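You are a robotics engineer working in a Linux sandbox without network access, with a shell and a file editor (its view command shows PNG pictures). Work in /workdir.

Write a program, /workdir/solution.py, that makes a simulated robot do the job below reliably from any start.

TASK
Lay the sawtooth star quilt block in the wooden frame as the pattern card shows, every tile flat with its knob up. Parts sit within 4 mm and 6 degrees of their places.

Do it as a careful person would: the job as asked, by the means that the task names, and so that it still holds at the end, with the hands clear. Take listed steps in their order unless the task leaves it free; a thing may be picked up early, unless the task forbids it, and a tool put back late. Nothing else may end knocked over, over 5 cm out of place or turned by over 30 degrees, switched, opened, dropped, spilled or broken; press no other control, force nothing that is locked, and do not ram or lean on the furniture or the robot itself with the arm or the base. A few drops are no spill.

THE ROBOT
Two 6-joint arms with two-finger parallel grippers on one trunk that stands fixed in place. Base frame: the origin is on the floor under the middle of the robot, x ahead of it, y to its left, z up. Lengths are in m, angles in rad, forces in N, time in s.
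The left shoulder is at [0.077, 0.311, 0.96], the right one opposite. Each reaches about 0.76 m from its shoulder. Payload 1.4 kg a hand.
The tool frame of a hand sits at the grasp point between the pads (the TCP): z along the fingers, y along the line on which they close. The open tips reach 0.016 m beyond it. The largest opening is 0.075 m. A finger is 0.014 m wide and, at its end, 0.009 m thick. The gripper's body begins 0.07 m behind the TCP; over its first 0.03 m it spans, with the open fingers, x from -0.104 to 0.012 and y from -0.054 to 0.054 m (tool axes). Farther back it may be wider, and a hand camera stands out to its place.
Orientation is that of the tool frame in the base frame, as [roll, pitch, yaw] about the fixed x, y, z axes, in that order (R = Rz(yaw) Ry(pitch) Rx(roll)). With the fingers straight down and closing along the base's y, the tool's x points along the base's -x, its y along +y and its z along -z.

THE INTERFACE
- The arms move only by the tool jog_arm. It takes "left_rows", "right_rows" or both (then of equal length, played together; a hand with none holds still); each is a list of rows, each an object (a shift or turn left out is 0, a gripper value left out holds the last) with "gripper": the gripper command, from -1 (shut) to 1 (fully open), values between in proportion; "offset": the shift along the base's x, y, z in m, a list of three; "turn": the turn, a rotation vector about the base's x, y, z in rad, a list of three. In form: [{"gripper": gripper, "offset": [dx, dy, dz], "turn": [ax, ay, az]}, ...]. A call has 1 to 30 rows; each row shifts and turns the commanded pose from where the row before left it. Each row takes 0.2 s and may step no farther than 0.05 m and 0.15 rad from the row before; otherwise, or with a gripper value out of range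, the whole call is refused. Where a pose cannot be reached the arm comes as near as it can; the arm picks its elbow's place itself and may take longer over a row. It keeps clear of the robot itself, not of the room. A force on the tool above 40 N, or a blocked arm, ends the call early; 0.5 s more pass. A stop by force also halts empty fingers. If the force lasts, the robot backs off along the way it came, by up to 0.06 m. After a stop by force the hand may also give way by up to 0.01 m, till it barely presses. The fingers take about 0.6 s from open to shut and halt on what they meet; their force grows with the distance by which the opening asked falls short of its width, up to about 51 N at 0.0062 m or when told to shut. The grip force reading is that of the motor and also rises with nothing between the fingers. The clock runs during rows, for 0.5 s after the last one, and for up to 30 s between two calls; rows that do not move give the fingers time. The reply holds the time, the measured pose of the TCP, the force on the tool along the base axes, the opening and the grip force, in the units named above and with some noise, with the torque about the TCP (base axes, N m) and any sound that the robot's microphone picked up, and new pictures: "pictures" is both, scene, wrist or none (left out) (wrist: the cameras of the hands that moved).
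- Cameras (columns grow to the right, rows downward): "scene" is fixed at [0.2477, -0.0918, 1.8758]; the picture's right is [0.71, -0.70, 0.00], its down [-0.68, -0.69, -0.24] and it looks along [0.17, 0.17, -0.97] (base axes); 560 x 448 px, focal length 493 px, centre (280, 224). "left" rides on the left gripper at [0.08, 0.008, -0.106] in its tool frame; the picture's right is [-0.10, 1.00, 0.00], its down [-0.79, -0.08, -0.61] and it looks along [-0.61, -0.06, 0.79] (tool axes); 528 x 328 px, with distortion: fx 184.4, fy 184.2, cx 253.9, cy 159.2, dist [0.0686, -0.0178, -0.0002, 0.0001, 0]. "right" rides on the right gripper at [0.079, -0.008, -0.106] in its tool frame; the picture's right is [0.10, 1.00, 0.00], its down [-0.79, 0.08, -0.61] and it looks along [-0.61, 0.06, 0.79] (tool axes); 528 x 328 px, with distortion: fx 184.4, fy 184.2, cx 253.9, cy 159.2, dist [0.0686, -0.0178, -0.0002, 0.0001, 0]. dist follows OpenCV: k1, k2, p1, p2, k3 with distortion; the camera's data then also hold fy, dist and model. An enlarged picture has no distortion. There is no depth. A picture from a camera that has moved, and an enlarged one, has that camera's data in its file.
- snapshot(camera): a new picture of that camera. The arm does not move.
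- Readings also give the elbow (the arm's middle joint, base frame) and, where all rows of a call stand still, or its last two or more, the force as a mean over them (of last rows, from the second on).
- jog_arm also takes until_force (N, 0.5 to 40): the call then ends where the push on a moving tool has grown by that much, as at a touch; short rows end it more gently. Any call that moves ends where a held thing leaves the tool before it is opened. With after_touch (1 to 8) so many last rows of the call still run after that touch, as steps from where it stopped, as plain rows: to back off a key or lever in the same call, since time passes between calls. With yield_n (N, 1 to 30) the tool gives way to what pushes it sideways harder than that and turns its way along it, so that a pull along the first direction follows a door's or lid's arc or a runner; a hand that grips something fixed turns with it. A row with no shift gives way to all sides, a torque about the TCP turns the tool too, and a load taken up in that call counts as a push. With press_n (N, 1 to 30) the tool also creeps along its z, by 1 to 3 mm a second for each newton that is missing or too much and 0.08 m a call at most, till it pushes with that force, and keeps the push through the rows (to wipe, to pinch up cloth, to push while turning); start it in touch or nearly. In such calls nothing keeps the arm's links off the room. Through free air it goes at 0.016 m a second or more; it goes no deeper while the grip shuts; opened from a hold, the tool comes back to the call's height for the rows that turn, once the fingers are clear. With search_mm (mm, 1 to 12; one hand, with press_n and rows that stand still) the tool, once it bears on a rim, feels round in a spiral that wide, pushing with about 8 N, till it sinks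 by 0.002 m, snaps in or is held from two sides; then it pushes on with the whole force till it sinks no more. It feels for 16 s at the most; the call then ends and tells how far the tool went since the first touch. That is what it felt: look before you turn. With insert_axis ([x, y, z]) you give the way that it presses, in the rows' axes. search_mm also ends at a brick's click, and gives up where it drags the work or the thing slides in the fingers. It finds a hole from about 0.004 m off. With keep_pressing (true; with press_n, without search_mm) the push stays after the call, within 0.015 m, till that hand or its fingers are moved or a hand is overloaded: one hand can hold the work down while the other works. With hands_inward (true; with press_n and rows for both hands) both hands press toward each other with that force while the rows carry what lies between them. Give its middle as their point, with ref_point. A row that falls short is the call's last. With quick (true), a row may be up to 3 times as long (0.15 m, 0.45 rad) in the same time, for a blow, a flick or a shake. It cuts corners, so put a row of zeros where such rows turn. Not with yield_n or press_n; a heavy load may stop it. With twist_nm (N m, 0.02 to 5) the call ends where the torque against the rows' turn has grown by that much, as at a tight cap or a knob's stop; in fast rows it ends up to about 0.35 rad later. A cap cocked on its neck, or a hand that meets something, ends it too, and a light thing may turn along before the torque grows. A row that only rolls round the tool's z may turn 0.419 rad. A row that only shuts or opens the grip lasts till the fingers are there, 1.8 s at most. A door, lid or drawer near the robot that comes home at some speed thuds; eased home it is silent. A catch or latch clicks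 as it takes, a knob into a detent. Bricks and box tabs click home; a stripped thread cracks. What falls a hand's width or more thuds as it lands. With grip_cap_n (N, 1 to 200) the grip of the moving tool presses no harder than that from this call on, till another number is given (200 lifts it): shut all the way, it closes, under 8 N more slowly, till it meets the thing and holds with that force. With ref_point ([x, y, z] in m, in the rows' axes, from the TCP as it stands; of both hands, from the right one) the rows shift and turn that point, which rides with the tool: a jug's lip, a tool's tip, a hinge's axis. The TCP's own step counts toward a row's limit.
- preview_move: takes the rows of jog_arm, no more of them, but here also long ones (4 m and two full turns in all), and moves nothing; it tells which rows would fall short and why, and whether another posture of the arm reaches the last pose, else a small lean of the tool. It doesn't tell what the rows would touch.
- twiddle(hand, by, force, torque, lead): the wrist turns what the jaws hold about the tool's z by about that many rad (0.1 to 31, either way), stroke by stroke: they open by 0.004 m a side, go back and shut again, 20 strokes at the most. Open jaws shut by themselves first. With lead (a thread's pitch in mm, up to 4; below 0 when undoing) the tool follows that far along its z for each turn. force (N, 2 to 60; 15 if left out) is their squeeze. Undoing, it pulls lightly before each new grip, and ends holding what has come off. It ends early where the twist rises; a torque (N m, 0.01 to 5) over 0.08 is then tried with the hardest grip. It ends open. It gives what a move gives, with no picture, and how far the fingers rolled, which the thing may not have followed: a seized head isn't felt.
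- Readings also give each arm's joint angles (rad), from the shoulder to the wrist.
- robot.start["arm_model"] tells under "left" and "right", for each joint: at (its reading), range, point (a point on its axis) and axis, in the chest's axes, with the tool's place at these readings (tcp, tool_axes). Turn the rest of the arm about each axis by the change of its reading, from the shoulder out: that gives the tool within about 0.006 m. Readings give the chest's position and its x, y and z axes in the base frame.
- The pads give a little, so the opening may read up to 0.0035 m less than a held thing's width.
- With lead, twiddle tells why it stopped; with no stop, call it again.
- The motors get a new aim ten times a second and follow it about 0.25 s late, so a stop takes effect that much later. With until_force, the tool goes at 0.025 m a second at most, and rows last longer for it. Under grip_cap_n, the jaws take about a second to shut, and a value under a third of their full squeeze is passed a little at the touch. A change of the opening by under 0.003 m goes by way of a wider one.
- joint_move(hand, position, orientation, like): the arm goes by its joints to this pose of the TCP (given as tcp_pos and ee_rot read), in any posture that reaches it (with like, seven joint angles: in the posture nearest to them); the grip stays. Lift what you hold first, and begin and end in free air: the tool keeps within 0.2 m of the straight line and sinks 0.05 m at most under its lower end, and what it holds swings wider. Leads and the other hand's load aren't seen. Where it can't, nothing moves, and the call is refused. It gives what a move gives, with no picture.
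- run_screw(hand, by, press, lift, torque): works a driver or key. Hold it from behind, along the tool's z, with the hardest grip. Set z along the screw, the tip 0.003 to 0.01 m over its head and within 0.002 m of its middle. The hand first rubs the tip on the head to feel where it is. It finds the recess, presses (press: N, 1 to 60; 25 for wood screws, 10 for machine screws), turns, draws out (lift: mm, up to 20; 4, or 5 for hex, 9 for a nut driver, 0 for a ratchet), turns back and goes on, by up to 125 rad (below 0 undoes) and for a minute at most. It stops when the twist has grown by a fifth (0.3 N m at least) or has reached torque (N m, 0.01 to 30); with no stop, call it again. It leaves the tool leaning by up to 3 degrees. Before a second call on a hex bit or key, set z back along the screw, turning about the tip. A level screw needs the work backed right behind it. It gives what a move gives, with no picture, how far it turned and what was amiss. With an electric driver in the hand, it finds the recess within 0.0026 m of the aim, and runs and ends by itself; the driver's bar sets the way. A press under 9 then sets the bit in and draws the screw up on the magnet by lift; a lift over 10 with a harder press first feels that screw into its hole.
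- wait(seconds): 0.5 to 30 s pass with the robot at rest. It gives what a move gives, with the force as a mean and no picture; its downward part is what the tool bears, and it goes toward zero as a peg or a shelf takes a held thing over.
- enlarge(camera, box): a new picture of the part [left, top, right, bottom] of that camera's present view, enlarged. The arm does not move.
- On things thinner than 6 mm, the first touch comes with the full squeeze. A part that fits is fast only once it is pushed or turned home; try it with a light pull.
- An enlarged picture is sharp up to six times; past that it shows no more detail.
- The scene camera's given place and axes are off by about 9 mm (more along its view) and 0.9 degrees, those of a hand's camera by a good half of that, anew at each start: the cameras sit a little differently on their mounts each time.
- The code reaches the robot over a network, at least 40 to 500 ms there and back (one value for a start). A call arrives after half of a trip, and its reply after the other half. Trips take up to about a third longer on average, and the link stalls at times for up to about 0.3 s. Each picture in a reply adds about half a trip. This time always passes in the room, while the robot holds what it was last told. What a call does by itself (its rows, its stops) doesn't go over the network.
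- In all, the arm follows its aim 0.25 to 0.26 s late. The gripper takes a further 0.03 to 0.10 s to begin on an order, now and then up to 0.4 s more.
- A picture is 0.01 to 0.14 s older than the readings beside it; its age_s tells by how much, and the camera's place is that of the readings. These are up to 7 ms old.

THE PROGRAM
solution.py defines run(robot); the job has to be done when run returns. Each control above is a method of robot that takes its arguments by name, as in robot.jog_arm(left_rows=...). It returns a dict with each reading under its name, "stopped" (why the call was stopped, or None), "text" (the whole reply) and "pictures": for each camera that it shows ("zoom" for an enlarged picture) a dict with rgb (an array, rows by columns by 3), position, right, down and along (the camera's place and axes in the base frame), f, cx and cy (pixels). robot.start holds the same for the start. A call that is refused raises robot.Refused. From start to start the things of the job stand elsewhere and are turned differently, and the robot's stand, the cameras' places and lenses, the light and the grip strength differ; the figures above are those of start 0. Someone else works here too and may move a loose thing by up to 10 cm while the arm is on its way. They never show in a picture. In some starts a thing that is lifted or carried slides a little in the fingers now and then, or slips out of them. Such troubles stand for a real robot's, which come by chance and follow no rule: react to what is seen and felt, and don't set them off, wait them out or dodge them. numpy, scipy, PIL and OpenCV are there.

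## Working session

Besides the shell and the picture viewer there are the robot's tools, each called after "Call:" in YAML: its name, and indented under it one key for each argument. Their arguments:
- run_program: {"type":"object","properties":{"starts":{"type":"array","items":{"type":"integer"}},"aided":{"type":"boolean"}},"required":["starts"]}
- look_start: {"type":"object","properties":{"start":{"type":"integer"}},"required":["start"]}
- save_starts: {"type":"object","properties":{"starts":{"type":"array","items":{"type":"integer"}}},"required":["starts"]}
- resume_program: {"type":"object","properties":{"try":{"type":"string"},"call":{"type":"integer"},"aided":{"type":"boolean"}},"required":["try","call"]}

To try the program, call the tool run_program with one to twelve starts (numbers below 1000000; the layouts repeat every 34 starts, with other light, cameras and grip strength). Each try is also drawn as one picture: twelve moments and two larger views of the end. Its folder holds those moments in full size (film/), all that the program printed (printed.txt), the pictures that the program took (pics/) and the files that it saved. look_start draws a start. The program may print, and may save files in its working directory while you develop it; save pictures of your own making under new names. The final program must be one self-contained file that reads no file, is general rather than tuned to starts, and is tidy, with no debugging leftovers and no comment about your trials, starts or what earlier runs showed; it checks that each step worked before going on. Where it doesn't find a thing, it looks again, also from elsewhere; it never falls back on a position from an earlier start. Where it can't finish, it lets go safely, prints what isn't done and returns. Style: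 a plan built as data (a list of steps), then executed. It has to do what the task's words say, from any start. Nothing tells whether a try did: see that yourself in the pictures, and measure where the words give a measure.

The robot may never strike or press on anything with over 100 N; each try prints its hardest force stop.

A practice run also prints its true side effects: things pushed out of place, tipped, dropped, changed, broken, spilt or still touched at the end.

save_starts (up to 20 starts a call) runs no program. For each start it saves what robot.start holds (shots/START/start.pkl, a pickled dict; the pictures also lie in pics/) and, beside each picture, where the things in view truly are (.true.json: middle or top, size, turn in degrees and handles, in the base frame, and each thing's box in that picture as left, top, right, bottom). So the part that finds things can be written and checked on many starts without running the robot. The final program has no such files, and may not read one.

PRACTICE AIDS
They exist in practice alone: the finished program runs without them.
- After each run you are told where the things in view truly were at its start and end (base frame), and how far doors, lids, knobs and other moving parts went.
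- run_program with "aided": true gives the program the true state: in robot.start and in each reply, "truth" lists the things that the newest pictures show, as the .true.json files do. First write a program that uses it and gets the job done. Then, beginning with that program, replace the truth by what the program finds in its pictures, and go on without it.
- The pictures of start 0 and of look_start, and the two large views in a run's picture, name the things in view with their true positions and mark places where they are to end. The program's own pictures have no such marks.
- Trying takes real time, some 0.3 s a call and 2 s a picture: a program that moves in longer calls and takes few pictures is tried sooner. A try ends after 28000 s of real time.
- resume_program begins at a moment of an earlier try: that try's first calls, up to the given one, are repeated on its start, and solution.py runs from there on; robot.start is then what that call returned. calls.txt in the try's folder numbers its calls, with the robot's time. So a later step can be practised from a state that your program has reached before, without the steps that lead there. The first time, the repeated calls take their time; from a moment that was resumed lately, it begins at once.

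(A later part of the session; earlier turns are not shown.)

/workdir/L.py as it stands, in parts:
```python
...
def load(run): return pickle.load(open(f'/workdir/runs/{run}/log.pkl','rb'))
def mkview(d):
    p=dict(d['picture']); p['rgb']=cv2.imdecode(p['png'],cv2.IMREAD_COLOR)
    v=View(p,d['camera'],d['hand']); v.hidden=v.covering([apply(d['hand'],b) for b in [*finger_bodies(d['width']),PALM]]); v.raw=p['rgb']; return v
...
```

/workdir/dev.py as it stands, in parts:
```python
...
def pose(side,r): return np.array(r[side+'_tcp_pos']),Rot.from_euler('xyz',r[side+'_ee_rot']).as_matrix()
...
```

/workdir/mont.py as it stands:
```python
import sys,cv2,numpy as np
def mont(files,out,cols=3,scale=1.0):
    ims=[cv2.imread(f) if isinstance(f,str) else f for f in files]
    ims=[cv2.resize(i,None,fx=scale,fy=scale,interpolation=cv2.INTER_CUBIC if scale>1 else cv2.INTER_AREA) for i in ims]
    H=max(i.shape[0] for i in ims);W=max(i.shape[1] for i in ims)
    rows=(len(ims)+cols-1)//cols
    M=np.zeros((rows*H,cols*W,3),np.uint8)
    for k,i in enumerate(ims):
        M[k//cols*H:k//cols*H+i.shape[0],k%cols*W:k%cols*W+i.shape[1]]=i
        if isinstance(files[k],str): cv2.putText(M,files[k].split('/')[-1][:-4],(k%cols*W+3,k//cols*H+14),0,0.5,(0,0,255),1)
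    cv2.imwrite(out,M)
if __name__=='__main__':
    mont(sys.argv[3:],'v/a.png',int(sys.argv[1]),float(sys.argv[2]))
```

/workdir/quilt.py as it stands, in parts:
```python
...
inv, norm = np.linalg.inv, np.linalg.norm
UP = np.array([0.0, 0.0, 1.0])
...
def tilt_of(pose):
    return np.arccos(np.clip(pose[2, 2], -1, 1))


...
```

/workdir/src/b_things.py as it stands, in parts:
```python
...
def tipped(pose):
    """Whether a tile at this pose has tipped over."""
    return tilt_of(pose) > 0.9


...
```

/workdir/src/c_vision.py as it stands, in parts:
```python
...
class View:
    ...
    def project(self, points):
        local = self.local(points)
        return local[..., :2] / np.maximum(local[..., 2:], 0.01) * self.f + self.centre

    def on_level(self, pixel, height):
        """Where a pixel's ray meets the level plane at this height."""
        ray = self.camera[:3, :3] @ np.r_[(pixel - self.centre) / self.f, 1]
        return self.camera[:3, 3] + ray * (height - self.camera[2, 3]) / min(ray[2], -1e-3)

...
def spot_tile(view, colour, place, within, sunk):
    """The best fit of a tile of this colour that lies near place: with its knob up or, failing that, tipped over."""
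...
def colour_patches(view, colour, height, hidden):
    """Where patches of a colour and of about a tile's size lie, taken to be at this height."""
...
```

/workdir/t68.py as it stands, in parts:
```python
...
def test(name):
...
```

```bash
cd /workdir && sed -n 360,700p src/f_job.py
```

```text
            exact = fit.support > 0.4 and fit.samples > 35
            arm.grip = fit.pose if exact else grip
        arm.slide(raised(arm.hand, HOVER))
        arm.check_grip()
        return exact

    def back_off(self, arm):
        """Open the fingers and lift them off the knob."""
        arm.set_width(OPENING)
        arm.tile = arm.grip = None
        arm.slide(raised(arm.hand, HOVER + 0.005))

    def set_down(self, arm, pose):
        """Put the held tile on the plate or on a free spot."""
        tile = arm.tile
        self.go(arm, raised(pose, 0.025) @ inv(arm.grip))
        arm.check_grip()
        if self.on_plate(pose):
            seat = inv(self.frame) @ pose
            pose = self.sight_over_frame(arm)[1] @ seat
        arm.slide(raised(pose, 0.003) @ inv(arm.grip))
        tolerances = np.array([0.1, 0.1, 0.2, 0.008, 0.008, 0.002])
        arm.trim(arm.grip, raised(pose, 0.0015), np.diag(1 / tolerances), 2, free=False)
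        arm.check_grip()
        held = arm.hand @ arm.grip
        dbg("set down", 1000 * difference(held, pose))  #D
        tile.pose = flat_pose((*held[:2, 3], pose[2, 3]), yaw_of(held))
        self.tiles.append(tile)
        self.back_off(arm)
        self.sight_tile(arm, tile, 0.008)

    def let_go(self, slot=None):
        """Put down a tile that is still held after a trouble; one that has left the fingers is searched for."""
        for arm in self.arms:
            if arm.tile and arm.gripping:
                arm.tile.pose = arm.hand @ arm.grip
                self.set_down(arm, self.routes(arm.tile, slot).destination(arm, False)[0])
            elif arm.tile:
                place = (arm.hand @ arm.grip)[:3, 3]
                self.back_off(arm)
                self.search_near(place)

    def shove(self, tile, way):
        """Push a tile by its knob. Tells whether an arm could."""
        costs = self.room(tile).shove_costs(self.arms, tile.pose, way)
        arm = min(costs, key=costs.get)
        dbg("shove", tile.colour, 1000 * tile.pose[:3, 3], {}, way, arm.side, costs[arm])  #D
        if not np.isfinite(costs[arm]):
            return False
        variant, lean = self.hover(arm, tile, lambda pose: shoves(arm, pose, way)[0],
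                                   lambda pose: self.room(tile).shove_cost(arm, pose, way), 0.0)
        before = tile.pose
        start, touch, end = shoves(arm, before, way)[:, variant, lean]
        press = DRAW_PRESS if way == DRAW else 0.0
        for hand in start, raised(touch, -press), raised(end, -press):
            arm.slide(hand)
            dbg("stroke off", 1000 * (inv(flat_pose((0, 0, 0), arm.joints[0]))[:3, :3] @ difference(arm.hand @ make_pose(shift=(0, 0, 0.016)), hand @ make_pose(shift=(0, 0, 0.016)))[3:]), arm.joints[2])  #D
        arm.slide(raised(arm.hand, HOVER))
        tile.pose = nudged(before, difference(end, touch) * [0, 0, 0, 0.7, 0.7, 0])
        self.sight_tile(arm, tile, 0.015)
        dbg("SHOVED r", way, 1000 * norm((before[:3, 3] - ROOTS[arm.side])[:2]), 1000 * norm((tile.pose[:3, 3] - ROOTS[arm.side])[:2]), 1000 * difference(tile.pose, before))  #D
        stayed = apart(tile.pose, before) < 0.0045
        tile.caught = stayed and (way == DRAW or tile.caught)
        if stayed and way != DRAW:
            self.spoiled.append((arm, touch))
        return True

    def best_shove(self, tile):
        """The shove that a tile needs before it can be grasped well, whatever else lies about; or None."""
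        room = self.room_with([])
        cost = room.grasp_cost(self.arms, tile.pose)
        if (cost > EASY_GRASP and not tile.caught and reach_to(tile.pose[:3, 3]) > FAR
                and np.isfinite(min(room.shove_costs(self.arms, tile.pose, DRAW).values()))):
            return DRAW
        return room.sweep_side(self.arms, tile.pose) if cost > HARDEST_GRASP else None

    def in_the_way(self, tile, way):
        """The loose tiles that hinder a grasp or a shove of this one, the worst first."""
        def cost(*tiles):
            room = self.room_with(tiles)
            if way is None:
                return room.grasp_cost(self.arms, tile.pose)
            return min(room.shove_costs(self.arms, tile.pose, way).values())

        near = [other for other in self.tiles if other is not tile and apart(other.pose, tile.pose) < 0.25]
        if cost(*near) < min(cost() + 1.4, HARDEST_GRASP) or cost(*near) < EASY_GRASP + 1:
            return []
        free, costs = cost(), {other: cost(other) for other in near}
        return sorted((other for other in near if costs[other] > free + 0.5), key=costs.get, reverse=True)

    # ------------------------------------------------------------ laying a tile in the frame

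    def gaps(self, kind, pose):
        """The gaps that a tile at this pose in the frame leaves to what is about it."""
        outline = underside(kind, pose)[:, :2]
        others = [underside(slot.kind, slot.laid)[:, :2] for slot in self.laid() if apart(slot.laid, pose) < 0.075]
        to_rim = FRAME_INNER - (outline @ ring(4)[:, :2].T).max(0)
        return np.r_[to_rim, [gap(outline, other) for other in [square_outline(PLATE_HALF), *others]]]

    def roomiest(self, kind, pose):
        """The pose near this one that leaves the widest gaps."""
        def tightness(shift):
            gaps = self.gaps(kind, make_pose(shift=(*shift / 1000, 0)) @ pose)
            return np.log(np.exp(-gaps / 0.0005).sum()) + 0.15 * shift @ shift

        shift = minimize(tightness, np.zeros(2), method="Powell", options={"xtol": 0.02, "ftol": 0.001}).x
        return make_pose(shift=(*shift / 1000, 0)) @ pose

    def line_up(self, arm, entry, dodge):
        """Bring the held tile to where the shoulder's arc leads it through entry, a pose in the frame's axes.

        Gives its height over entry."""
        kind = arm.tile.kind
        for _ in range(9):
            view, frame = self.sight_over_frame(arm)
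            arm.check_grip(view)
            frame = frame @ make_pose(shift=dodge)
            goal, held = frame @ entry, arm.hand @ arm.grip
            arc = arm.jacobian(arm.grip)[:, SHOULDER]
            arc /= arc[5]
            height = held[2, 3] - goal[2, 3]
            arriving = nudged(held, -arc * height)
            off, ready = difference(goal, arriving), nudged(goal, arc * LINE_UP_HEIGHT)
            room = self.gaps(kind, inv(frame) @ arriving).min()
            lowest = underside(kind, inv(frame) @ held)[:, 2].min() - FRAME_TOP
            dbg("insert", "h", 1000 * height, 1000 * lowest, "off", 1000 * off, "room", 1000 * room)  #D
            if (height < 0.008 and norm(off[:2]) < 0.045 and norm(off[3:5]) < 0.0015
                    and room > self.gaps(kind, entry).min() - 0.00055):
                return height
            if lowest < 0.0015:
                arm.heave(LINE_UP_HEIGHT - lowest)
            elif norm(off[3:5]) > 0.02 or norm(off[:3]) > 0.15:
                self.go(arm, raised(ready, 0.02) @ inv(arm.grip))
            elif height > 0.016 or norm(off[:2]) > 0.045 or abs(off[2]) > 0.06:
                arm.slide(raised(ready, 0.003) @ inv(arm.grip))
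                continue
            along_arc = np.eye(3) - np.outer(arc[3:] - UP, UP)
            weights = block_diag(np.diag([1 / 0.022, 1 / 0.022, 1 / 0.011]), along_arc / [[0.0004], [0.0004], [0.002]])
            arm.trim(arm.grip, ready, weights)
        raise Trouble(f"the {arm.tile.colour} tile cannot be lined up")

    def sink(self, arm, height):
        """Lower the held tile, this high over the rim, into the frame. Gives the frame's pose once it is in."""
        for depth in (0.005, 0.008):
            arm.heave(-height - depth)
            frame = self.sight_over_frame(arm)[1]
            arm.check_grip()
            heights = underside(arm.tile.kind, inv(frame) @ arm.hand @ arm.grip)[:, 2] - FRAME_TOP
            dbg("sunk", 1000 * heights)  #D
            if heights.max() < -0.0012:
                return frame
            height = heights.mean()
        arm.heave(LINE_UP_HEIGHT - height)
        return None

    def insert(self, arm, slot, goal):
        """Lay the held tile in its slot; goal is its pose there, in the frame's axes."""
        entry = raised(self.roomiest(slot.kind, goal), FRAME_TOP - FLOOR_TOP)
        dbg("entry", 1000 * difference(entry, goal)[3:5], 1000 * self.gaps(slot.kind, entry).min())  #D
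        self.go(arm, self.frame @ raised(entry, 0.024) @ inv(arm.grip))
        for dodge in DODGES:
            frame = self.sink(arm, self.line_up(arm, entry, dodge))
            if frame is not None:
                break
            self.doubt(slot)
        else:
            self.spoiled.append((arm, arm.hand))
            raise Trouble(f"the {slot.colour} tile does not go in")
        snug = make_pose(shift=slot.snug + UP * 0.003) @ (goal if slot.snug.any() else self.roomiest(slot.kind, goal))
        tolerances = np.array([0.05, 0.05, 0.03, 0.0008, 0.0008, 0.002])
        arm.trim(arm.grip, frame @ snug, np.diag(1 / tolerances), 2, free=False)
        dbg("release", 1000 * difference(inv(frame) @ arm.hand @ arm.grip, goal))  #D
        slot.laid = make_pose(shift=slot.snug / 2) @ goal
        self.doubted.insert(0, slot)
        self.back_off(arm)
        if self.lies_right(slot, *self.sight_over_frame(arm)):
            self.doubted.remove(slot)

    # ------------------------------------------------------------ checking laid tiles

    def doubt(self, slot):
        """Note that the tiles about a slot have to be looked at again."""
        self.doubted += [other for other in self.laid()
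                         if apart(other.pose, slot.pose) < 0.07 and other not in self.doubted]

    def lies_right(self, slot, view, frame):
        """Whether a picture shows a slot's tile flat in its place; if so, its pose is noted."""
        hidden = view.covering(self.knobs(frame, slot))
        fit = fit_tile(view, slot.colour, frame @ slot.laid, 0.004, slack_of(0.1, 0.1, 0.004, 0.004), hidden, True)
        pose = inv(frame) @ fit.pose
        dbg("judge", slot.colour, fit.support, fit.samples, 1000 * slot.error(pose))  #D
        if fit.support < 0.45 or fit.samples < 40 or tilt_of(pose) > 0.08 or pose[2, 3] > FLOOR_TOP + 0.0045:
            return False
        flat = flat_pose((*pose[:2, 3], FLOOR_TOP), yaw_of(pose))
        fit = fit_flat(view, slot.colour, frame @ flat, 0.002, hidden, True)
        error = slot.error(inv(frame) @ fit.pose)
        dbg("laid", fit.support, 1000 * error[2:5])  #D
        if fit.support < 0.4 or abs(error[2]) > 0.08 or norm(error[3:5]) > 0.0034:
            return False
        slot.laid = inv(frame) @ fit.pose
        return True

    def inspect(self):
        """Look at the doubted tiles, if need be from several sides; one that lies wrong counts as loose again."""
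        sights = []
        while self.doubted:
            slot = self.doubted[0]
            right = any(self.lies_right(slot, *sight) for sight in sights[-2:])
            for standoff, swing in ((0.07, 0), (0.055, 0.8), (0.055, -0.8)):
                arm = not right and self.look_over(apply(self.frame, slot.pose[:3, 3]), standoff, swing=swing)
                if arm:
                    sights.append(self.sight_over_frame(arm))
                    right = self.lies_right(slot, *sights[-1])
            self.doubted.remove(slot)
            if not right:
                self.tiles.append(Tile(slot.colour, self.frame @ slot.laid))
                slot.laid = None
                self.doubt(slot)
                raise Trouble(f"a {slot.colour} tile does not lie right")

    # ------------------------------------------------------------ the steps of the plan

    def next_tiles(self, colour):
        """The tiles to choose from for a slot of this colour; what lies loose in the frame goes first."""
        inside = sorted(self.inside(), key=lambda tile: tile.colour == colour and self.on_plate(tile.pose))
        if not inside and not any(tile.colour == colour for tile in self.tiles):
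            self.survey(TILE_LOOKOUTS + MORE_LOOKOUTS)
        return inside[:1] or [tile for tile in self.tiles if tile.colour == colour]

    def best_arm(self, tile, routes):
        """The least cost of a tile's whole way, and the arm that then takes it first."""
        return min(((self.way_cost(arm, tile, routes, tile.pose @ GRASPS).min() + 0.3 * (arm is not self.working), arm)
                    for arm in self.arms), key=lambda option: option[0])

    def move(self, tile, slot, depth=2):
        """Take a tile one stage on: within reach, out of the way, onto the plate, or from there into the slot.

        What lies in its way is moved first, to this depth. Tells whether a hand could get at any."""
        way = None if self.in_frame(tile.pose) else self.best_shove(tile)
        if depth and any(self.move(other, slot, depth - 1) for other in self.in_the_way(tile, way)):
            return True
        if way is not None and self.shove(tile, way):
            return True
        routes = self.routes(tile, slot)
        cost, arm = self.best_arm(tile, routes)
        dbg("choose", slot and slot.colour, slot and slot.pose[:2, 3] * 1000, cost, arm.side, tile.colour, tile.pose[:3, 3] * 1000)  #D
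        if not np.isfinite(cost):
            return not self.in_frame(tile.pose) and any(self.shove(tile, side) for side in SWEEPS)
        pose, direct = routes.destination(arm, self.pick(arm, tile, routes))
        pose = self.frame @ inv(routes.room.frame) @ pose if direct or self.on_plate(pose) else pose
        dbg("destination", direct, pose[:3, 3] * 1000, arm.joints_for(pose @ inv(arm.grip)))  #D
        if direct:
            self.insert(arm, slot, inv(self.frame) @ pose)
        else:
            self.set_down(arm, pose)
        return True

    def advance(self, tiles, slot=None):
        """Move the handiest of these tiles; failing that, look at each anew. Tells whether a hand could get at any."""
        if len(tiles) > 1:
            routes = self.routes(tiles[0], slot)
            tiles = sorted(tiles, key=lambda tile: (self.best_arm(tile, routes)[0], reach_to(tile.pose[:3, 3])))
        if any(self.move(tile, slot) for tile in tiles):
            return True
        for tile in tiles:
            arm = self.look_over(tile.pose[:3, 3], 0.08)
            if arm:
                self.sight_tile(arm, tile, 0.015)
            if self.move(tile, slot):
                return True
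        return False

    def gather(self):
        """Bring in the tiles that lie far out, before knobs in the frame stand in the hand's way."""
        for _ in range(MOVES_TO_GATHER):
            with starting_afresh():
                self.let_go()
                full = Room(self.frame, self.card, [self.frame @ slot.pose for slot in self.slots], [])
                remote = [tile for tile in self.tiles if self.best_shove(tile) is not None
                          or full.grasp_cost(self.arms, tile.pose) > EASY_GRASP + 1]
                if not self.advance(self.inside()[:1] or remote):
                    return

    def lay(self, last):
        """Work till all slots up to this one are filled."""
        while True:
            slots = [slot for slot in self.slots[:self.slots.index(last) + 1]
                     if (slot.laid is None or slot in self.doubted) and slot.moves < MOVES_PER_SLOT]
            if not slots:
                return
            if self.link.readings["time_s"] > TIME_LIMIT: return  #D
            slots[0].moves += 1
            with starting_afresh():
                self.let_go(slots[0])
                empty = [slot for slot in slots + self.slots if slot.laid is None]
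                if not empty or self.doubted and not any(self.sunk(tile.pose) for tile in self.tiles):
                    self.inspect()
                elif not self.advance(self.next_tiles(empty[0].colour), empty[0]):
                    slots[0].moves += MOVES_PER_SLOT // 2
                    raise Trouble(f"no {empty[0].colour} tile was found that a hand can get at")

    def check_block(self):
        """Look over all laid tiles once more, and mend what is wrong."""
        self.doubted = self.laid()
        self.lay(self.slots[:LIMIT][-1])


def carry_out(step, *arguments):
    """Do a step of the plan, in up to three attempts. Tells whether it worked."""
    for _ in range(3):
        try:
            step(*arguments)
            return True
        except Trouble as trouble:
            print(f"Trouble: {trouble}.")
            dbg("TROUBLE", trouble)  #D
        finally:  #D
            save()  #D
    return False


def run(robot):
    job = Job(robot)
    parking = [(job.park, arm) for arm in job.arms]
    plan = [*parking,
            *((job.calibrate, arm) for arm in job.arms),
            (job.read_card,),
            (job.survey,),
            (job.gather,),
            *((job.lay, slot) for slot in job.slots[:LIMIT]),
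            (job.check_block,)]
    for step in plan:
        if not carry_out(*step):
            break
    for step in [(job.let_go,), *parking]:
        carry_out(*step)
    unsure = [f"{slot.colour or ''} {slot.kind}".strip() for slot in job.slots
              if slot.laid is None or slot in job.doubted]
    print(f"Not laid: {', '.join(unsure)}." if unsure else "The block is laid.")
```

```bash
cd /workdir && cat t68.py | head -60; cat t75.py; cat L.py; ls runs | tail -20; df -h . | tail -1
```

```text
from L import *
import pickle,sys
cases=pickle.load(open('judge.pkl','rb')); slots=block_slots()
def test(name):
    R=[]
    for run,i,si,col,laid,fr,d in cases:
        v=mkview(d); s=slots[si]
        hidden=v.covering([apply(fr@slots[k].pose,knob_body()) for k in laid if k!=si])
        fit=Q.fit_tile(v,col,fr@make_pose(shift=s.snug/2)@s.pose,0.004,slack_of(0.1,0.1,0.004,0.004),hidden,True)
        p=inv(fr)@fit.pose
        R.append((col,fit.support,1000*tilt_of(p),1000*(p[2,3]-FLOOR_TOP)))
    print(name)
    for c in KIND_OF:
        a=np.array([r[1:] for r in R if r[0]==c])
        print('  %-6s sup %.2f min %.2f | tilt %.0f max %.0f | z %.1f sd %.1f max %.1f min %.1f'%(c,a[:,0].mean(),a[:,0].min(),a[:,1].mean(),a[:,1].max(),a[:,2].mean(),a[:,2].std(),a[:,2].max(),a[:,2].min()))
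src=open('quilt.py').read()
import re
def func(name): return re.search(r'def %s\(.*?\n\n\n'%name,src,re.S).group()
def patch(name,a,b):
    t=func(name); assert a in t; exec(t.replace(a,b),Q.__dict__)
def reset():
    for n in ('find_edges','tile_edges'): exec(func(n),Q.__dict__)
if __name__=='__main__':
    test('now')
    patch('find_edges',"    steps = norm(","    measure = measure * (rgb.max(2)-rgb.min(2)) / 120 if fine and colour in KIND_OF else measure\n    steps = norm("); test('chroma weighted'); reset()
    patch('find_edges',"    steps = norm(","    measure = measure * rgb.max(2) / 150 if fine and colour in KIND_OF else measure\n    steps = norm("); test('bright weighted'); reset()
    patch('tile_edges',"        if seen and not sunk:","        if sunk and not seen:\n            rows[-1][:,9]=ROUGH; rows.append(rows[-1].copy()); rows[-1][:,9]=DARKER\n        if seen and not sunk:"); test('darker'); reset()
from L import *
import json,glob,sys
def pic(run,n):
    f=glob.glob(f'runs/{run}/pics/{n:03d}_zoom*.png')[0]; c=json.load(open(f[:-3]+'json')); c['rgb']=cv2.imread(f)[...,::-1]
    v=View(c,camera_pose(c)); v.raw=c['rgb']; return v
if __name__=='__main__':
  ims=[]
  for n in (31,32,33,34,35,709,710,711,730,740,741,762,803,804):
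    try: v=pic('026_start53',n)
    except IndexError: continue
    ps=[p for p in colour_patches(v,'red',0.775,v.hidden) if norm(p[:2]-[0.305,0.073])<0.07]
    if not ps: continue
    fit=spot_tile(v,'red',ps[0]-UP*0.005,0.03,False)
    print(n,'%.2f'%fit.support,fit.samples,1000*fit.pose[:3,3],'tilt %.0f'%np.degrees(tilt_of(fit.pose)),fit.pose[:3,2])
    c=v.project(fit.pose[:3,3]); im=draw(v,fit.pose,lambda e:tile_edges('small',e),3)
    ims.append(cv2.getRectSubPix(im,(320,320),tuple((c*3).tolist())))
  mont(ims,'v/a.png',4,1)
"""log helpers"""
import pickle,glob,cv2,numpy as np
import quilt as Q
from quilt import *
from mont import mont
np.set_printoptions(precision=2,suppress=True,linewidth=200)
def load(run): return pickle.load(open(f'/workdir/runs/{run}/log.pkl','rb'))
def mkview(d):
    p=dict(d['picture']); p['rgb']=cv2.imdecode(p['png'],cv2.IMREAD_COLOR)
    v=View(p,d['camera'],d['hand']); v.hidden=v.covering([apply(d['hand'],b) for b in [*finger_bodies(d['width']),PALM]]); v.raw=p['rgb']; return v
def img(d,label=None):
    im=cv2.imdecode(d['picture']['png'],cv2.IMREAD_COLOR)[...,::-1].copy()
    if label is not None: cv2.putText(im,str(label),(4,16),0,0.6,(0,0,255),2)
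    return im
def show(log,idx,cols=3,scale=1.0,out='v/a.png'):
    mont([cv2.resize(img(log['views'][i],i),(528,328)) for i in idx],out,cols,scale)
def draw(v,pose,edges,sc=2,im=None):
    if im is None: im=cv2.resize(v.raw[...,::-1].astype(np.uint8),None,fx=sc,fy=sc,interpolation=cv2.INTER_CUBIC)
    E=edges(apply(inv(pose),v.camera[:3,3]))
    for u,m in zip(v.project(apply(pose,E[:,:3])),E[:,9]): cv2.circle(im,tuple(np.round((u+.5)*sc-.5).astype(int).tolist()),1,[(255,255,0),(255,255,0),(0,255,0),(255,0,255),(0,0,255)][int(m)],-1)
    return im
if __name__=='__main__':
    import sys
    show(load(sys.argv[1]),[int(a) for a in sys.argv[4:]],int(sys.argv[2]),float(sys.argv[3]))
023_start31
023_start60
024_start10
024_start12
024_start13
024_start31
024_start6
024_start8
025_start13
025_start14
025_start17
025_start20
025_start24
025_start26
026_start53
026_start59
026_start61
026_start62
026_start64
026_start67
/dev/vda        252G  4.8G   77G   6% /
```

```bash
cd /workdir && cat debug.py; cat build.py; diff <(cat src_ctx10a/b_things.py src_ctx10a/c_vision.py) <(cat src/b_things.py src/c_vision.py) | head -150
```

```text
import numpy as np,pickle,cv2
LOG={}; TEXT=[]; CLOCK=[lambda:0]
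def fmt(a):
    if isinstance(a,np.ndarray): return np.array2string(a,precision=2,suppress_small=True,max_line_width=300)
    if isinstance(a,(float,np.floating)): return f'{a:.3f}'
    return str(a)
def dbg(*a):
    line=f"{CLOCK[0]():6.1f} v{len(LOG.get('views',[]))-1} "+' '.join(map(fmt,a))
    with open('dbg.txt','a') as f: f.write(line+'\n')
def record(kind,**k):
    if 'picture' in k:
        p=dict(k['picture']); p['png']=cv2.imencode('.jpg',p.pop('rgb'),[cv2.IMWRITE_JPEG_QUALITY,98,cv2.IMWRITE_JPEG_SAMPLING_FACTOR,cv2.IMWRITE_JPEG_SAMPLING_FACTOR_444])[1]; k['picture']=p
    k['t']=CLOCK[0](); LOG.setdefault(kind,[]).append(k)
def save(): pickle.dump(LOG,open('log.pkl','wb'))
import glob,re,sys
s=''.join(open(f).read() for f in sorted(glob.glob('/workdir/src/[a-z]_*.py'))).rstrip('\n')+'\n'
open('/workdir/quilt.py','w').write(s)
t=''.join(l for l in s.splitlines(True) if not l.rstrip().endswith('#D')).replace('[:LIMIT]','')
t=re.sub(r'\n{4,}','\n\n\n',t).rstrip('\n')+'\n'
open('/workdir/final.py','w').write(t)
compile(t,'final.py','exec')
assert not re.search(r'dbg|record\(|LIMIT\b(?<!PULSE_LIMIT)|debug',t)
73c73,78
<     return apply(pose, tile_body(kind)[:len(OUTLINES[kind])])
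---
>     return apply(pose, tile_sides(kind)[0])
> 
> 
> def tipped(pose):
>     """Whether a tile at this pose has tipped over."""
>     return tilt_of(pose) > 0.9
146a152,166
> def tile_sides(kind):
>     """A tile's lower corners, the sides that start at them and their outward normals."""
>     corners = tile_body(kind)[:len(OUTLINES[kind])]
>     sides = np.roll(corners, -1, 0) - corners
>     return corners, sides, np.cross(sides, UP) / norm(sides, axis=1)[:, None]
> 
> 
> def tipped_poses(kind):
>     """The poses in which a tile that has tipped over rests: on a side, upright or leaning on its knob."""
>     corners, _, outs = tile_sides(kind)
>     turned = [make_pose(np.cross(UP, out) * np.arctan2(KNOB_TOP - TILE_THICK, -overhang))
>               for corner, out in zip(corners, outs) for overhang in (0, corner @ out - KNOB_RADIUS)]
>     return [raised(pose, -apply(pose, tile_body(kind))[:, 2].min()) for pose in turned]
> 
> 
151,153c171
<     corners = np.c_[OUTLINES[kind], np.zeros(len(OUTLINES[kind]))]
<     sides = np.roll(corners, -1, 0) - corners
<     outs = np.cross(sides, UP) / norm(sides, axis=1)[:, None]
---
>     corners, sides, outs = tile_sides(kind)
157c175,179
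<         number, seen = round(norm(side) / 0.0022), facing[i] > 0
---
>         def rim(level, normal, outward, mark):
>             samples = edge(corner + level, corner + side + level, outward, round(norm(side) / 0.0022), mark)
>             return rounded(samples, out, normal, eye)
> 
>         seen = facing[i] > 0
159,165c181,189
<             marks = [FADES] if seen else [FADES, ROUGH]
<         else:
<             marks = [STEP] if facing[i] > 0.12 else [] if seen else [COLOUR_ENDS]
<         rows += [rounded(edge(corner + top, corner + side + top, out, number, mark), out, UP, eye) for mark in marks]
<         if seen and not sunk:
<             rows.append(rounded(edge(corner, corner + side, -UP, number, COLOUR_ENDS), out, -UP, eye))
<         if seen != (facing[i - 1] > 0) and not sunk:
---
>             rows += [rim(top, UP, out, mark) for mark in ([FADES] if seen else [FADES, ROUGH])]
>             continue
>         for level, normal in ((top, UP), (0, -UP)):
>             face = (eye - level) @ normal / norm(eye)
>             if seen != (face > 0):
>                 rows.append(rim(level, normal, normal if seen else out, COLOUR_ENDS))
>             elif facing[i] > 0.12 and face > 0.025:
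>                 rows.append(rim(level, normal, out, STEP))
>         if seen != (facing[i - 1] > 0):
168,171c192,197
<     rows = np.vstack(rows)
<     knob = knob_edges(eye)
<     behind = knob[:, :3] + (knob[:, :3] - eye) * ((knob[:, 2:3] - TILE_THICK) / (eye[2] - knob[:, 2:3]))
<     knob[(((behind[:, None] - corners) * outs).sum(2) < -0.001).all(1), 9] = COLOUR_ENDS
---
>     rows, knob = np.vstack(rows), knob_edges(eye)
>     on_top = knob[:, :3] + (knob[:, :3] - eye) * ((knob[:, 2:3] - TILE_THICK) / (eye[2] - knob[:, 2:3]))
>     overlapping = (((on_top[:, None] - corners) * outs).sum(2) < -0.001).all(1)
>     knob[overlapping, 9] = COLOUR_ENDS
>     if eye[2] < TILE_THICK:
>         return np.vstack([rows, knob[~overlapping]])
179,180c205,206
<     rows = [foot[foot[:, :3] @ toward > 0]]
<     rows += [rounded(row[None], -row[6:9], UP, eye, KNOB_ROUNDING) for row in head[head[:, :3] @ toward < 0]]
---
>     head = head[head[:, :3] @ toward * (eye[2] - KNOB_TOP) < 0]
>     rows = [foot[foot[:, :3] @ toward > 0], *(rounded(row[None], -row[6:9], UP, eye, KNOB_ROUNDING) for row in head)]
233a260,263
>     def eye(self, pose):
>         """The camera's place in the axes of a pose."""
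>         return apply(inv(pose), self.camera[:3, 3])
> 
320c350
<         edges = edges_from(apply(inv(pose), view.camera[:3, 3]))
---
>         edges = edges_from(view.eye(pose))
347c377
<     edges = edges_from(apply(inv(guess), view.camera[:3, 3]))
---
>     edges = edges_from(view.eye(guess))
392c422,423
<     for part, value in ((body, 1), (knob_body(), -1)):
---
>     parts = [(body, 1), (knob_body(), -1)]
>     for part, value in parts if view.eye(pose)[2] > TILE_THICK else parts[::-1]:
398c429
<     """A tile's pose. Its support also counts the colour on its top and the lack of it on its knob."""
---
>     """A tile's pose. Its support also counts the colour on it and the lack of it on its knob."""
403c434,435
<         mask = tile_mask(view, tile_body(kind)[-len(OUTLINES[kind]):], fit.pose, view.hidden.shape)
---
>         top_serves = sunk or view.eye(fit.pose)[2] > 2 * KNOB_TOP
>         mask = tile_mask(view, prism(OUTLINES[kind], top_serves * TILE_THICK, TILE_THICK), fit.pose, view.hidden.shape)
417c449
<     sight = top - apply(inv(guess), view.camera[:3, 3])
---
>     sight = top - view.eye(guess)
427a460,461
>     if tipped(guesses[0]):
>         return best(False)
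437c471
<     """The best fit of a tile of this colour that lies, in any pose, near place."""
---
>     """The best fit of a tile of this colour that lies near place: with its knob up or, failing that, tipped over."""
445,450c479,482
<     guesses = []
<     for tilt in [np.zeros(3), *(ring(6) * 0.42)]:
<         for yaw in np.arange(0, np.pi / 2 if kind == "square" else 2 * np.pi, np.pi / 12):
<             pose = nudged(flat_pose(place, yaw), np.r_[tilt, 0, 0, 0])
<             if apply(inv(pose), view.camera[:3, 3])[2] < 2 * KNOB_TOP:
<                 continue
---
> 
>     def best(poses):
>         guesses = []
>         for pose in poses:
455c487
<             guesses.append((score / norm(mask) * (0.95 if tilt.any() else 1),
---
>             guesses.append((score / norm(mask) * (0.95 if tilt_of(pose) > 0.1 else 1),
457,459c489,499
<     guesses.sort(key=lambda guess: -guess[0])
<     poses = [pose for _, pose in guesses[:10]] or [flat_pose(place)]
<     return fit_loose(view, colour, poses, 0.006, slack_of(0.4, 0.5, 0.03, 0.025), sunk)
---
>         guesses.sort(key=lambda guess: -guess[0])
>         return fit_loose(view, colour, [pose for _, pose in guesses[:10]], 0.006, slack_of(0.4, 0.5, 0.03, 0.025), sunk)
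> 
>     turned = [flat_pose(place, yaw) for yaw in np.arange(6 if kind == "square" else 24) * np.pi / 12]
>     tilted = [nudged(pose, np.r_[tilt, 0, 0, 0]) for tilt in ring(6) * 0.42 for pose in turned]
>     fit = best(turned + [pose for pose in tilted if view.eye(pose)[2] > 2 * KNOB_TOP])
>     if fit.support > 0.7 and not tipped(fit.pose):
>         return fit
>     other = best([pose @ rest for pose in turned for rest in tipped_poses(kind)])
>     other.support -= 0.1
>     return other if other.support > fit.support else fit
```

```bash
cd /workdir && python3 build.py && cat > t76.py <<'E'
from L import *
import re,sys,time
out=[]
for run in sys.argv[1:]:
    log=load(run); n=0
    for l in open(f'runs/{run}/dbg.txt'):
        m=re.match(r'\s*[\d.]+ v(\d+) spot (\w+) ([-\d.]+) (\d+) \[(.*?)\] ([\d.]+) ([-\d.]+)',l)
        if not m: continue
        i,col,sup,ns,pos,tilt=int(m[1]),m[2],float(m[3]),int(m[4]),np.array(m[5].split(),float)/1000,float(m[6])
        d=log['views'][i]; v=mkview(d); fr=d['frame']
        ps=colour_patches(v,col,fr[2,3]+0.005,v.hidden)
        pl=v.on_level(v.project(pos+UP*0.005),fr[2,3]+0.005)
        ps=[p for p in ps if norm(p-pl)<0.03]
        if ps: pl=min(ps,key=lambda p:norm(p-pl))
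        t=time.process_time()
        fit=spot_tile(v,col,pl-UP*0.005,0.03,False)
        flag=tipped(fit.pose) or (sup>0.45)!=(fit.support>0.45) or abs(sup-fit.support)>0.15
        out.append((sup,fit.support,time.process_time()-t))
        if flag: print(run,i,col,'old %.2f %d tilt %.0f'%(sup,ns,tilt),pos*1000,'new %.2f %d tilt %.0f'%(fit.support,fit.samples,np.degrees(tilt_of(fit.pose))),1000*fit.pose[:3,3],flush=True)
a=np.array(out); g=a[:,0]>0.45; print(len(a),'good',g.sum(),a[g].mean(0),'bad',a[~g].mean(0))
E
OMP_NUM_THREADS=1 python3 t76.py 025_start13 025_start14 025_start17 > o1.txt 2>&1 &
cd /workdir; OMP_NUM_THREADS=1 python3 t76.py 025_start20 025_start24 025_start26 > o2.txt 2>&1; sleep 20; cat o1.txt o2.txt; OMP_NUM_THREADS=1 python3 -c "
from t68 import *
test('now')"
```

```text
025_start13 25 yellow old 0.09 110 tilt 41 [552.42 124.34 724.96] new 0.82 85 tilt 0 [535.16  78.14 748.52]
52 good 49 [0.79 0.79 0.37] bad [0.16 0.44 0.6 ]
025_start20 22 blue old 0.47 69 tilt 41 [ 663.69 -477.76  750.12] new 0.53 61 tilt 69 [ 659.66 -464.13  742.64]
025_start24 23 yellow old 0.00 0 tilt 24 [ 660.88 -416.1   740.8 ] new 0.00 66 tilt 89 [ 663.71 -430.44  742.47]
025_start24 29 yellow old 0.18 129 tilt 38 [ 404.62 -671.89  769.16] new 0.34 101 tilt 43 [ 406.83 -703.55  740.5 ]
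025_start26 28 yellow old 0.00 0 tilt 20 [ 740.1  -407.34  750.91] new 0.34 57 tilt 140 [ 742.28 -407.43  745.73]
025_start26 36 yellow old 0.10 129 tilt 49 [ 453.17 -633.03  750.39] new 0.38 101 tilt 47 [ 454.88 -643.42  738.42]
025_start26 36 yellow old 0.14 117 tilt 44 [ 526.16 -572.59  714.31] new 0.27 72 tilt 130 [ 551.46 -544.82  749.38]
59 good 49 [0.78 0.78 0.38] bad [0.12 0.22 0.64]
now
  green  sup 0.83 min 0.75 | tilt 8 max 14 | z 0.0 sd 0.4 max 0.9 min -0.6
  red    sup 0.83 min 0.74 | tilt 26 max 43 | z -1.0 sd 1.1 max 0.9 min -3.1
  yellow sup 0.79 min 0.69 | tilt 15 max 31 | z 0.0 sd 0.7 max 1.4 min -1.5
  blue   sup 0.87 min 0.83 | tilt 12 max 28 | z 0.0 sd 0.6 max 1.1 min -0.9
```

```bash
cd /workdir && grep -n "blue" runs/025_start20/dbg.txt | head -20; python3 L.py 025_start20 2 1.0 21 22 23 24
```

```text
13:  63.6 v13 spot blue 0.803 185 [346.24 160.87 747.15] 16.228 167.841
17:  63.6 v15 spot blue 0.675 122 [673.12  70.   740.87] 0.380 -86.977
22:  90.3 v22 spot blue 0.465 69 [ 663.69 -477.76  750.12] 40.540 -80.612
27: 101.3 v28 spot blue 0.801 164 [ 344.85 -552.07  743.8 ] 7.325 79.903
28: 101.3 v28 shove blue [ 663.69 -477.76  750.12] {} 0 right 1.092
29: 108.0 v29 tile blue 0.796 132 [ 797.24 -495.48 2490.99  -21.86  -19.09    0.54]
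30: 111.2 v30 tile blue 0.795 160 [ -5.25 -15.52   2.96   0.57   1.86  -0.46]
35: 117.6 v31 tile blue 0.799 164 [-0.58  1.35 28.7   3.29 -0.88  1.13]
614: 820.4 v206 choose blue [71.43  0.  ] 2.957 right blue [ 344.85 -552.07  743.8 ]
615: 825.7 v207 tile blue 0.738 119 [ 4.12  5.51 -2.08 -0.28  2.56  0.77]
617: 827.7 v208 tile blue 0.700 135 [ -9.67 -12.68  -5.86  -0.29  -0.63  -1.26]
619: 830.8 v209 tile blue 0.777 128 [-3.64  2.53  6.1   1.21  1.17  0.62]
626: 844.7 v211 tile blue 0.759 117 [ -5.22  26.77 -31.28  -0.83  -0.22   0.69]
628: 844.7 v211 choose blue [71.43  0.  ] 0.417 right blue [ 467.29 -195.65  760.72]
630: 849.0 v212 tile blue 0.705 185 [-1.73 -5.42 -8.55  0.08 -1.9  -0.43]
634: 851.1 v213 tile blue 0.719 112 [-1.9  10.7   0.38 -0.36  0.64 -0.42]
638: 853.0 v214 tile blue 0.682 110 [-5.08  8.66  2.14  0.14 -0.19 -0.11]
660: 877.5 v221 judge blue 0.902 120 [ -3.39 -10.93  -6.98  -0.72  -0.14   0.63]
662: 877.5 v221 choose blue [ 0.   71.43] 3.950 right blue [346.24 160.87 747.15]
663: 883.8 v222 tile blue 0.700 122 [  0.15  -2.49 -14.5   -0.89  -1.1   -3.83]
```

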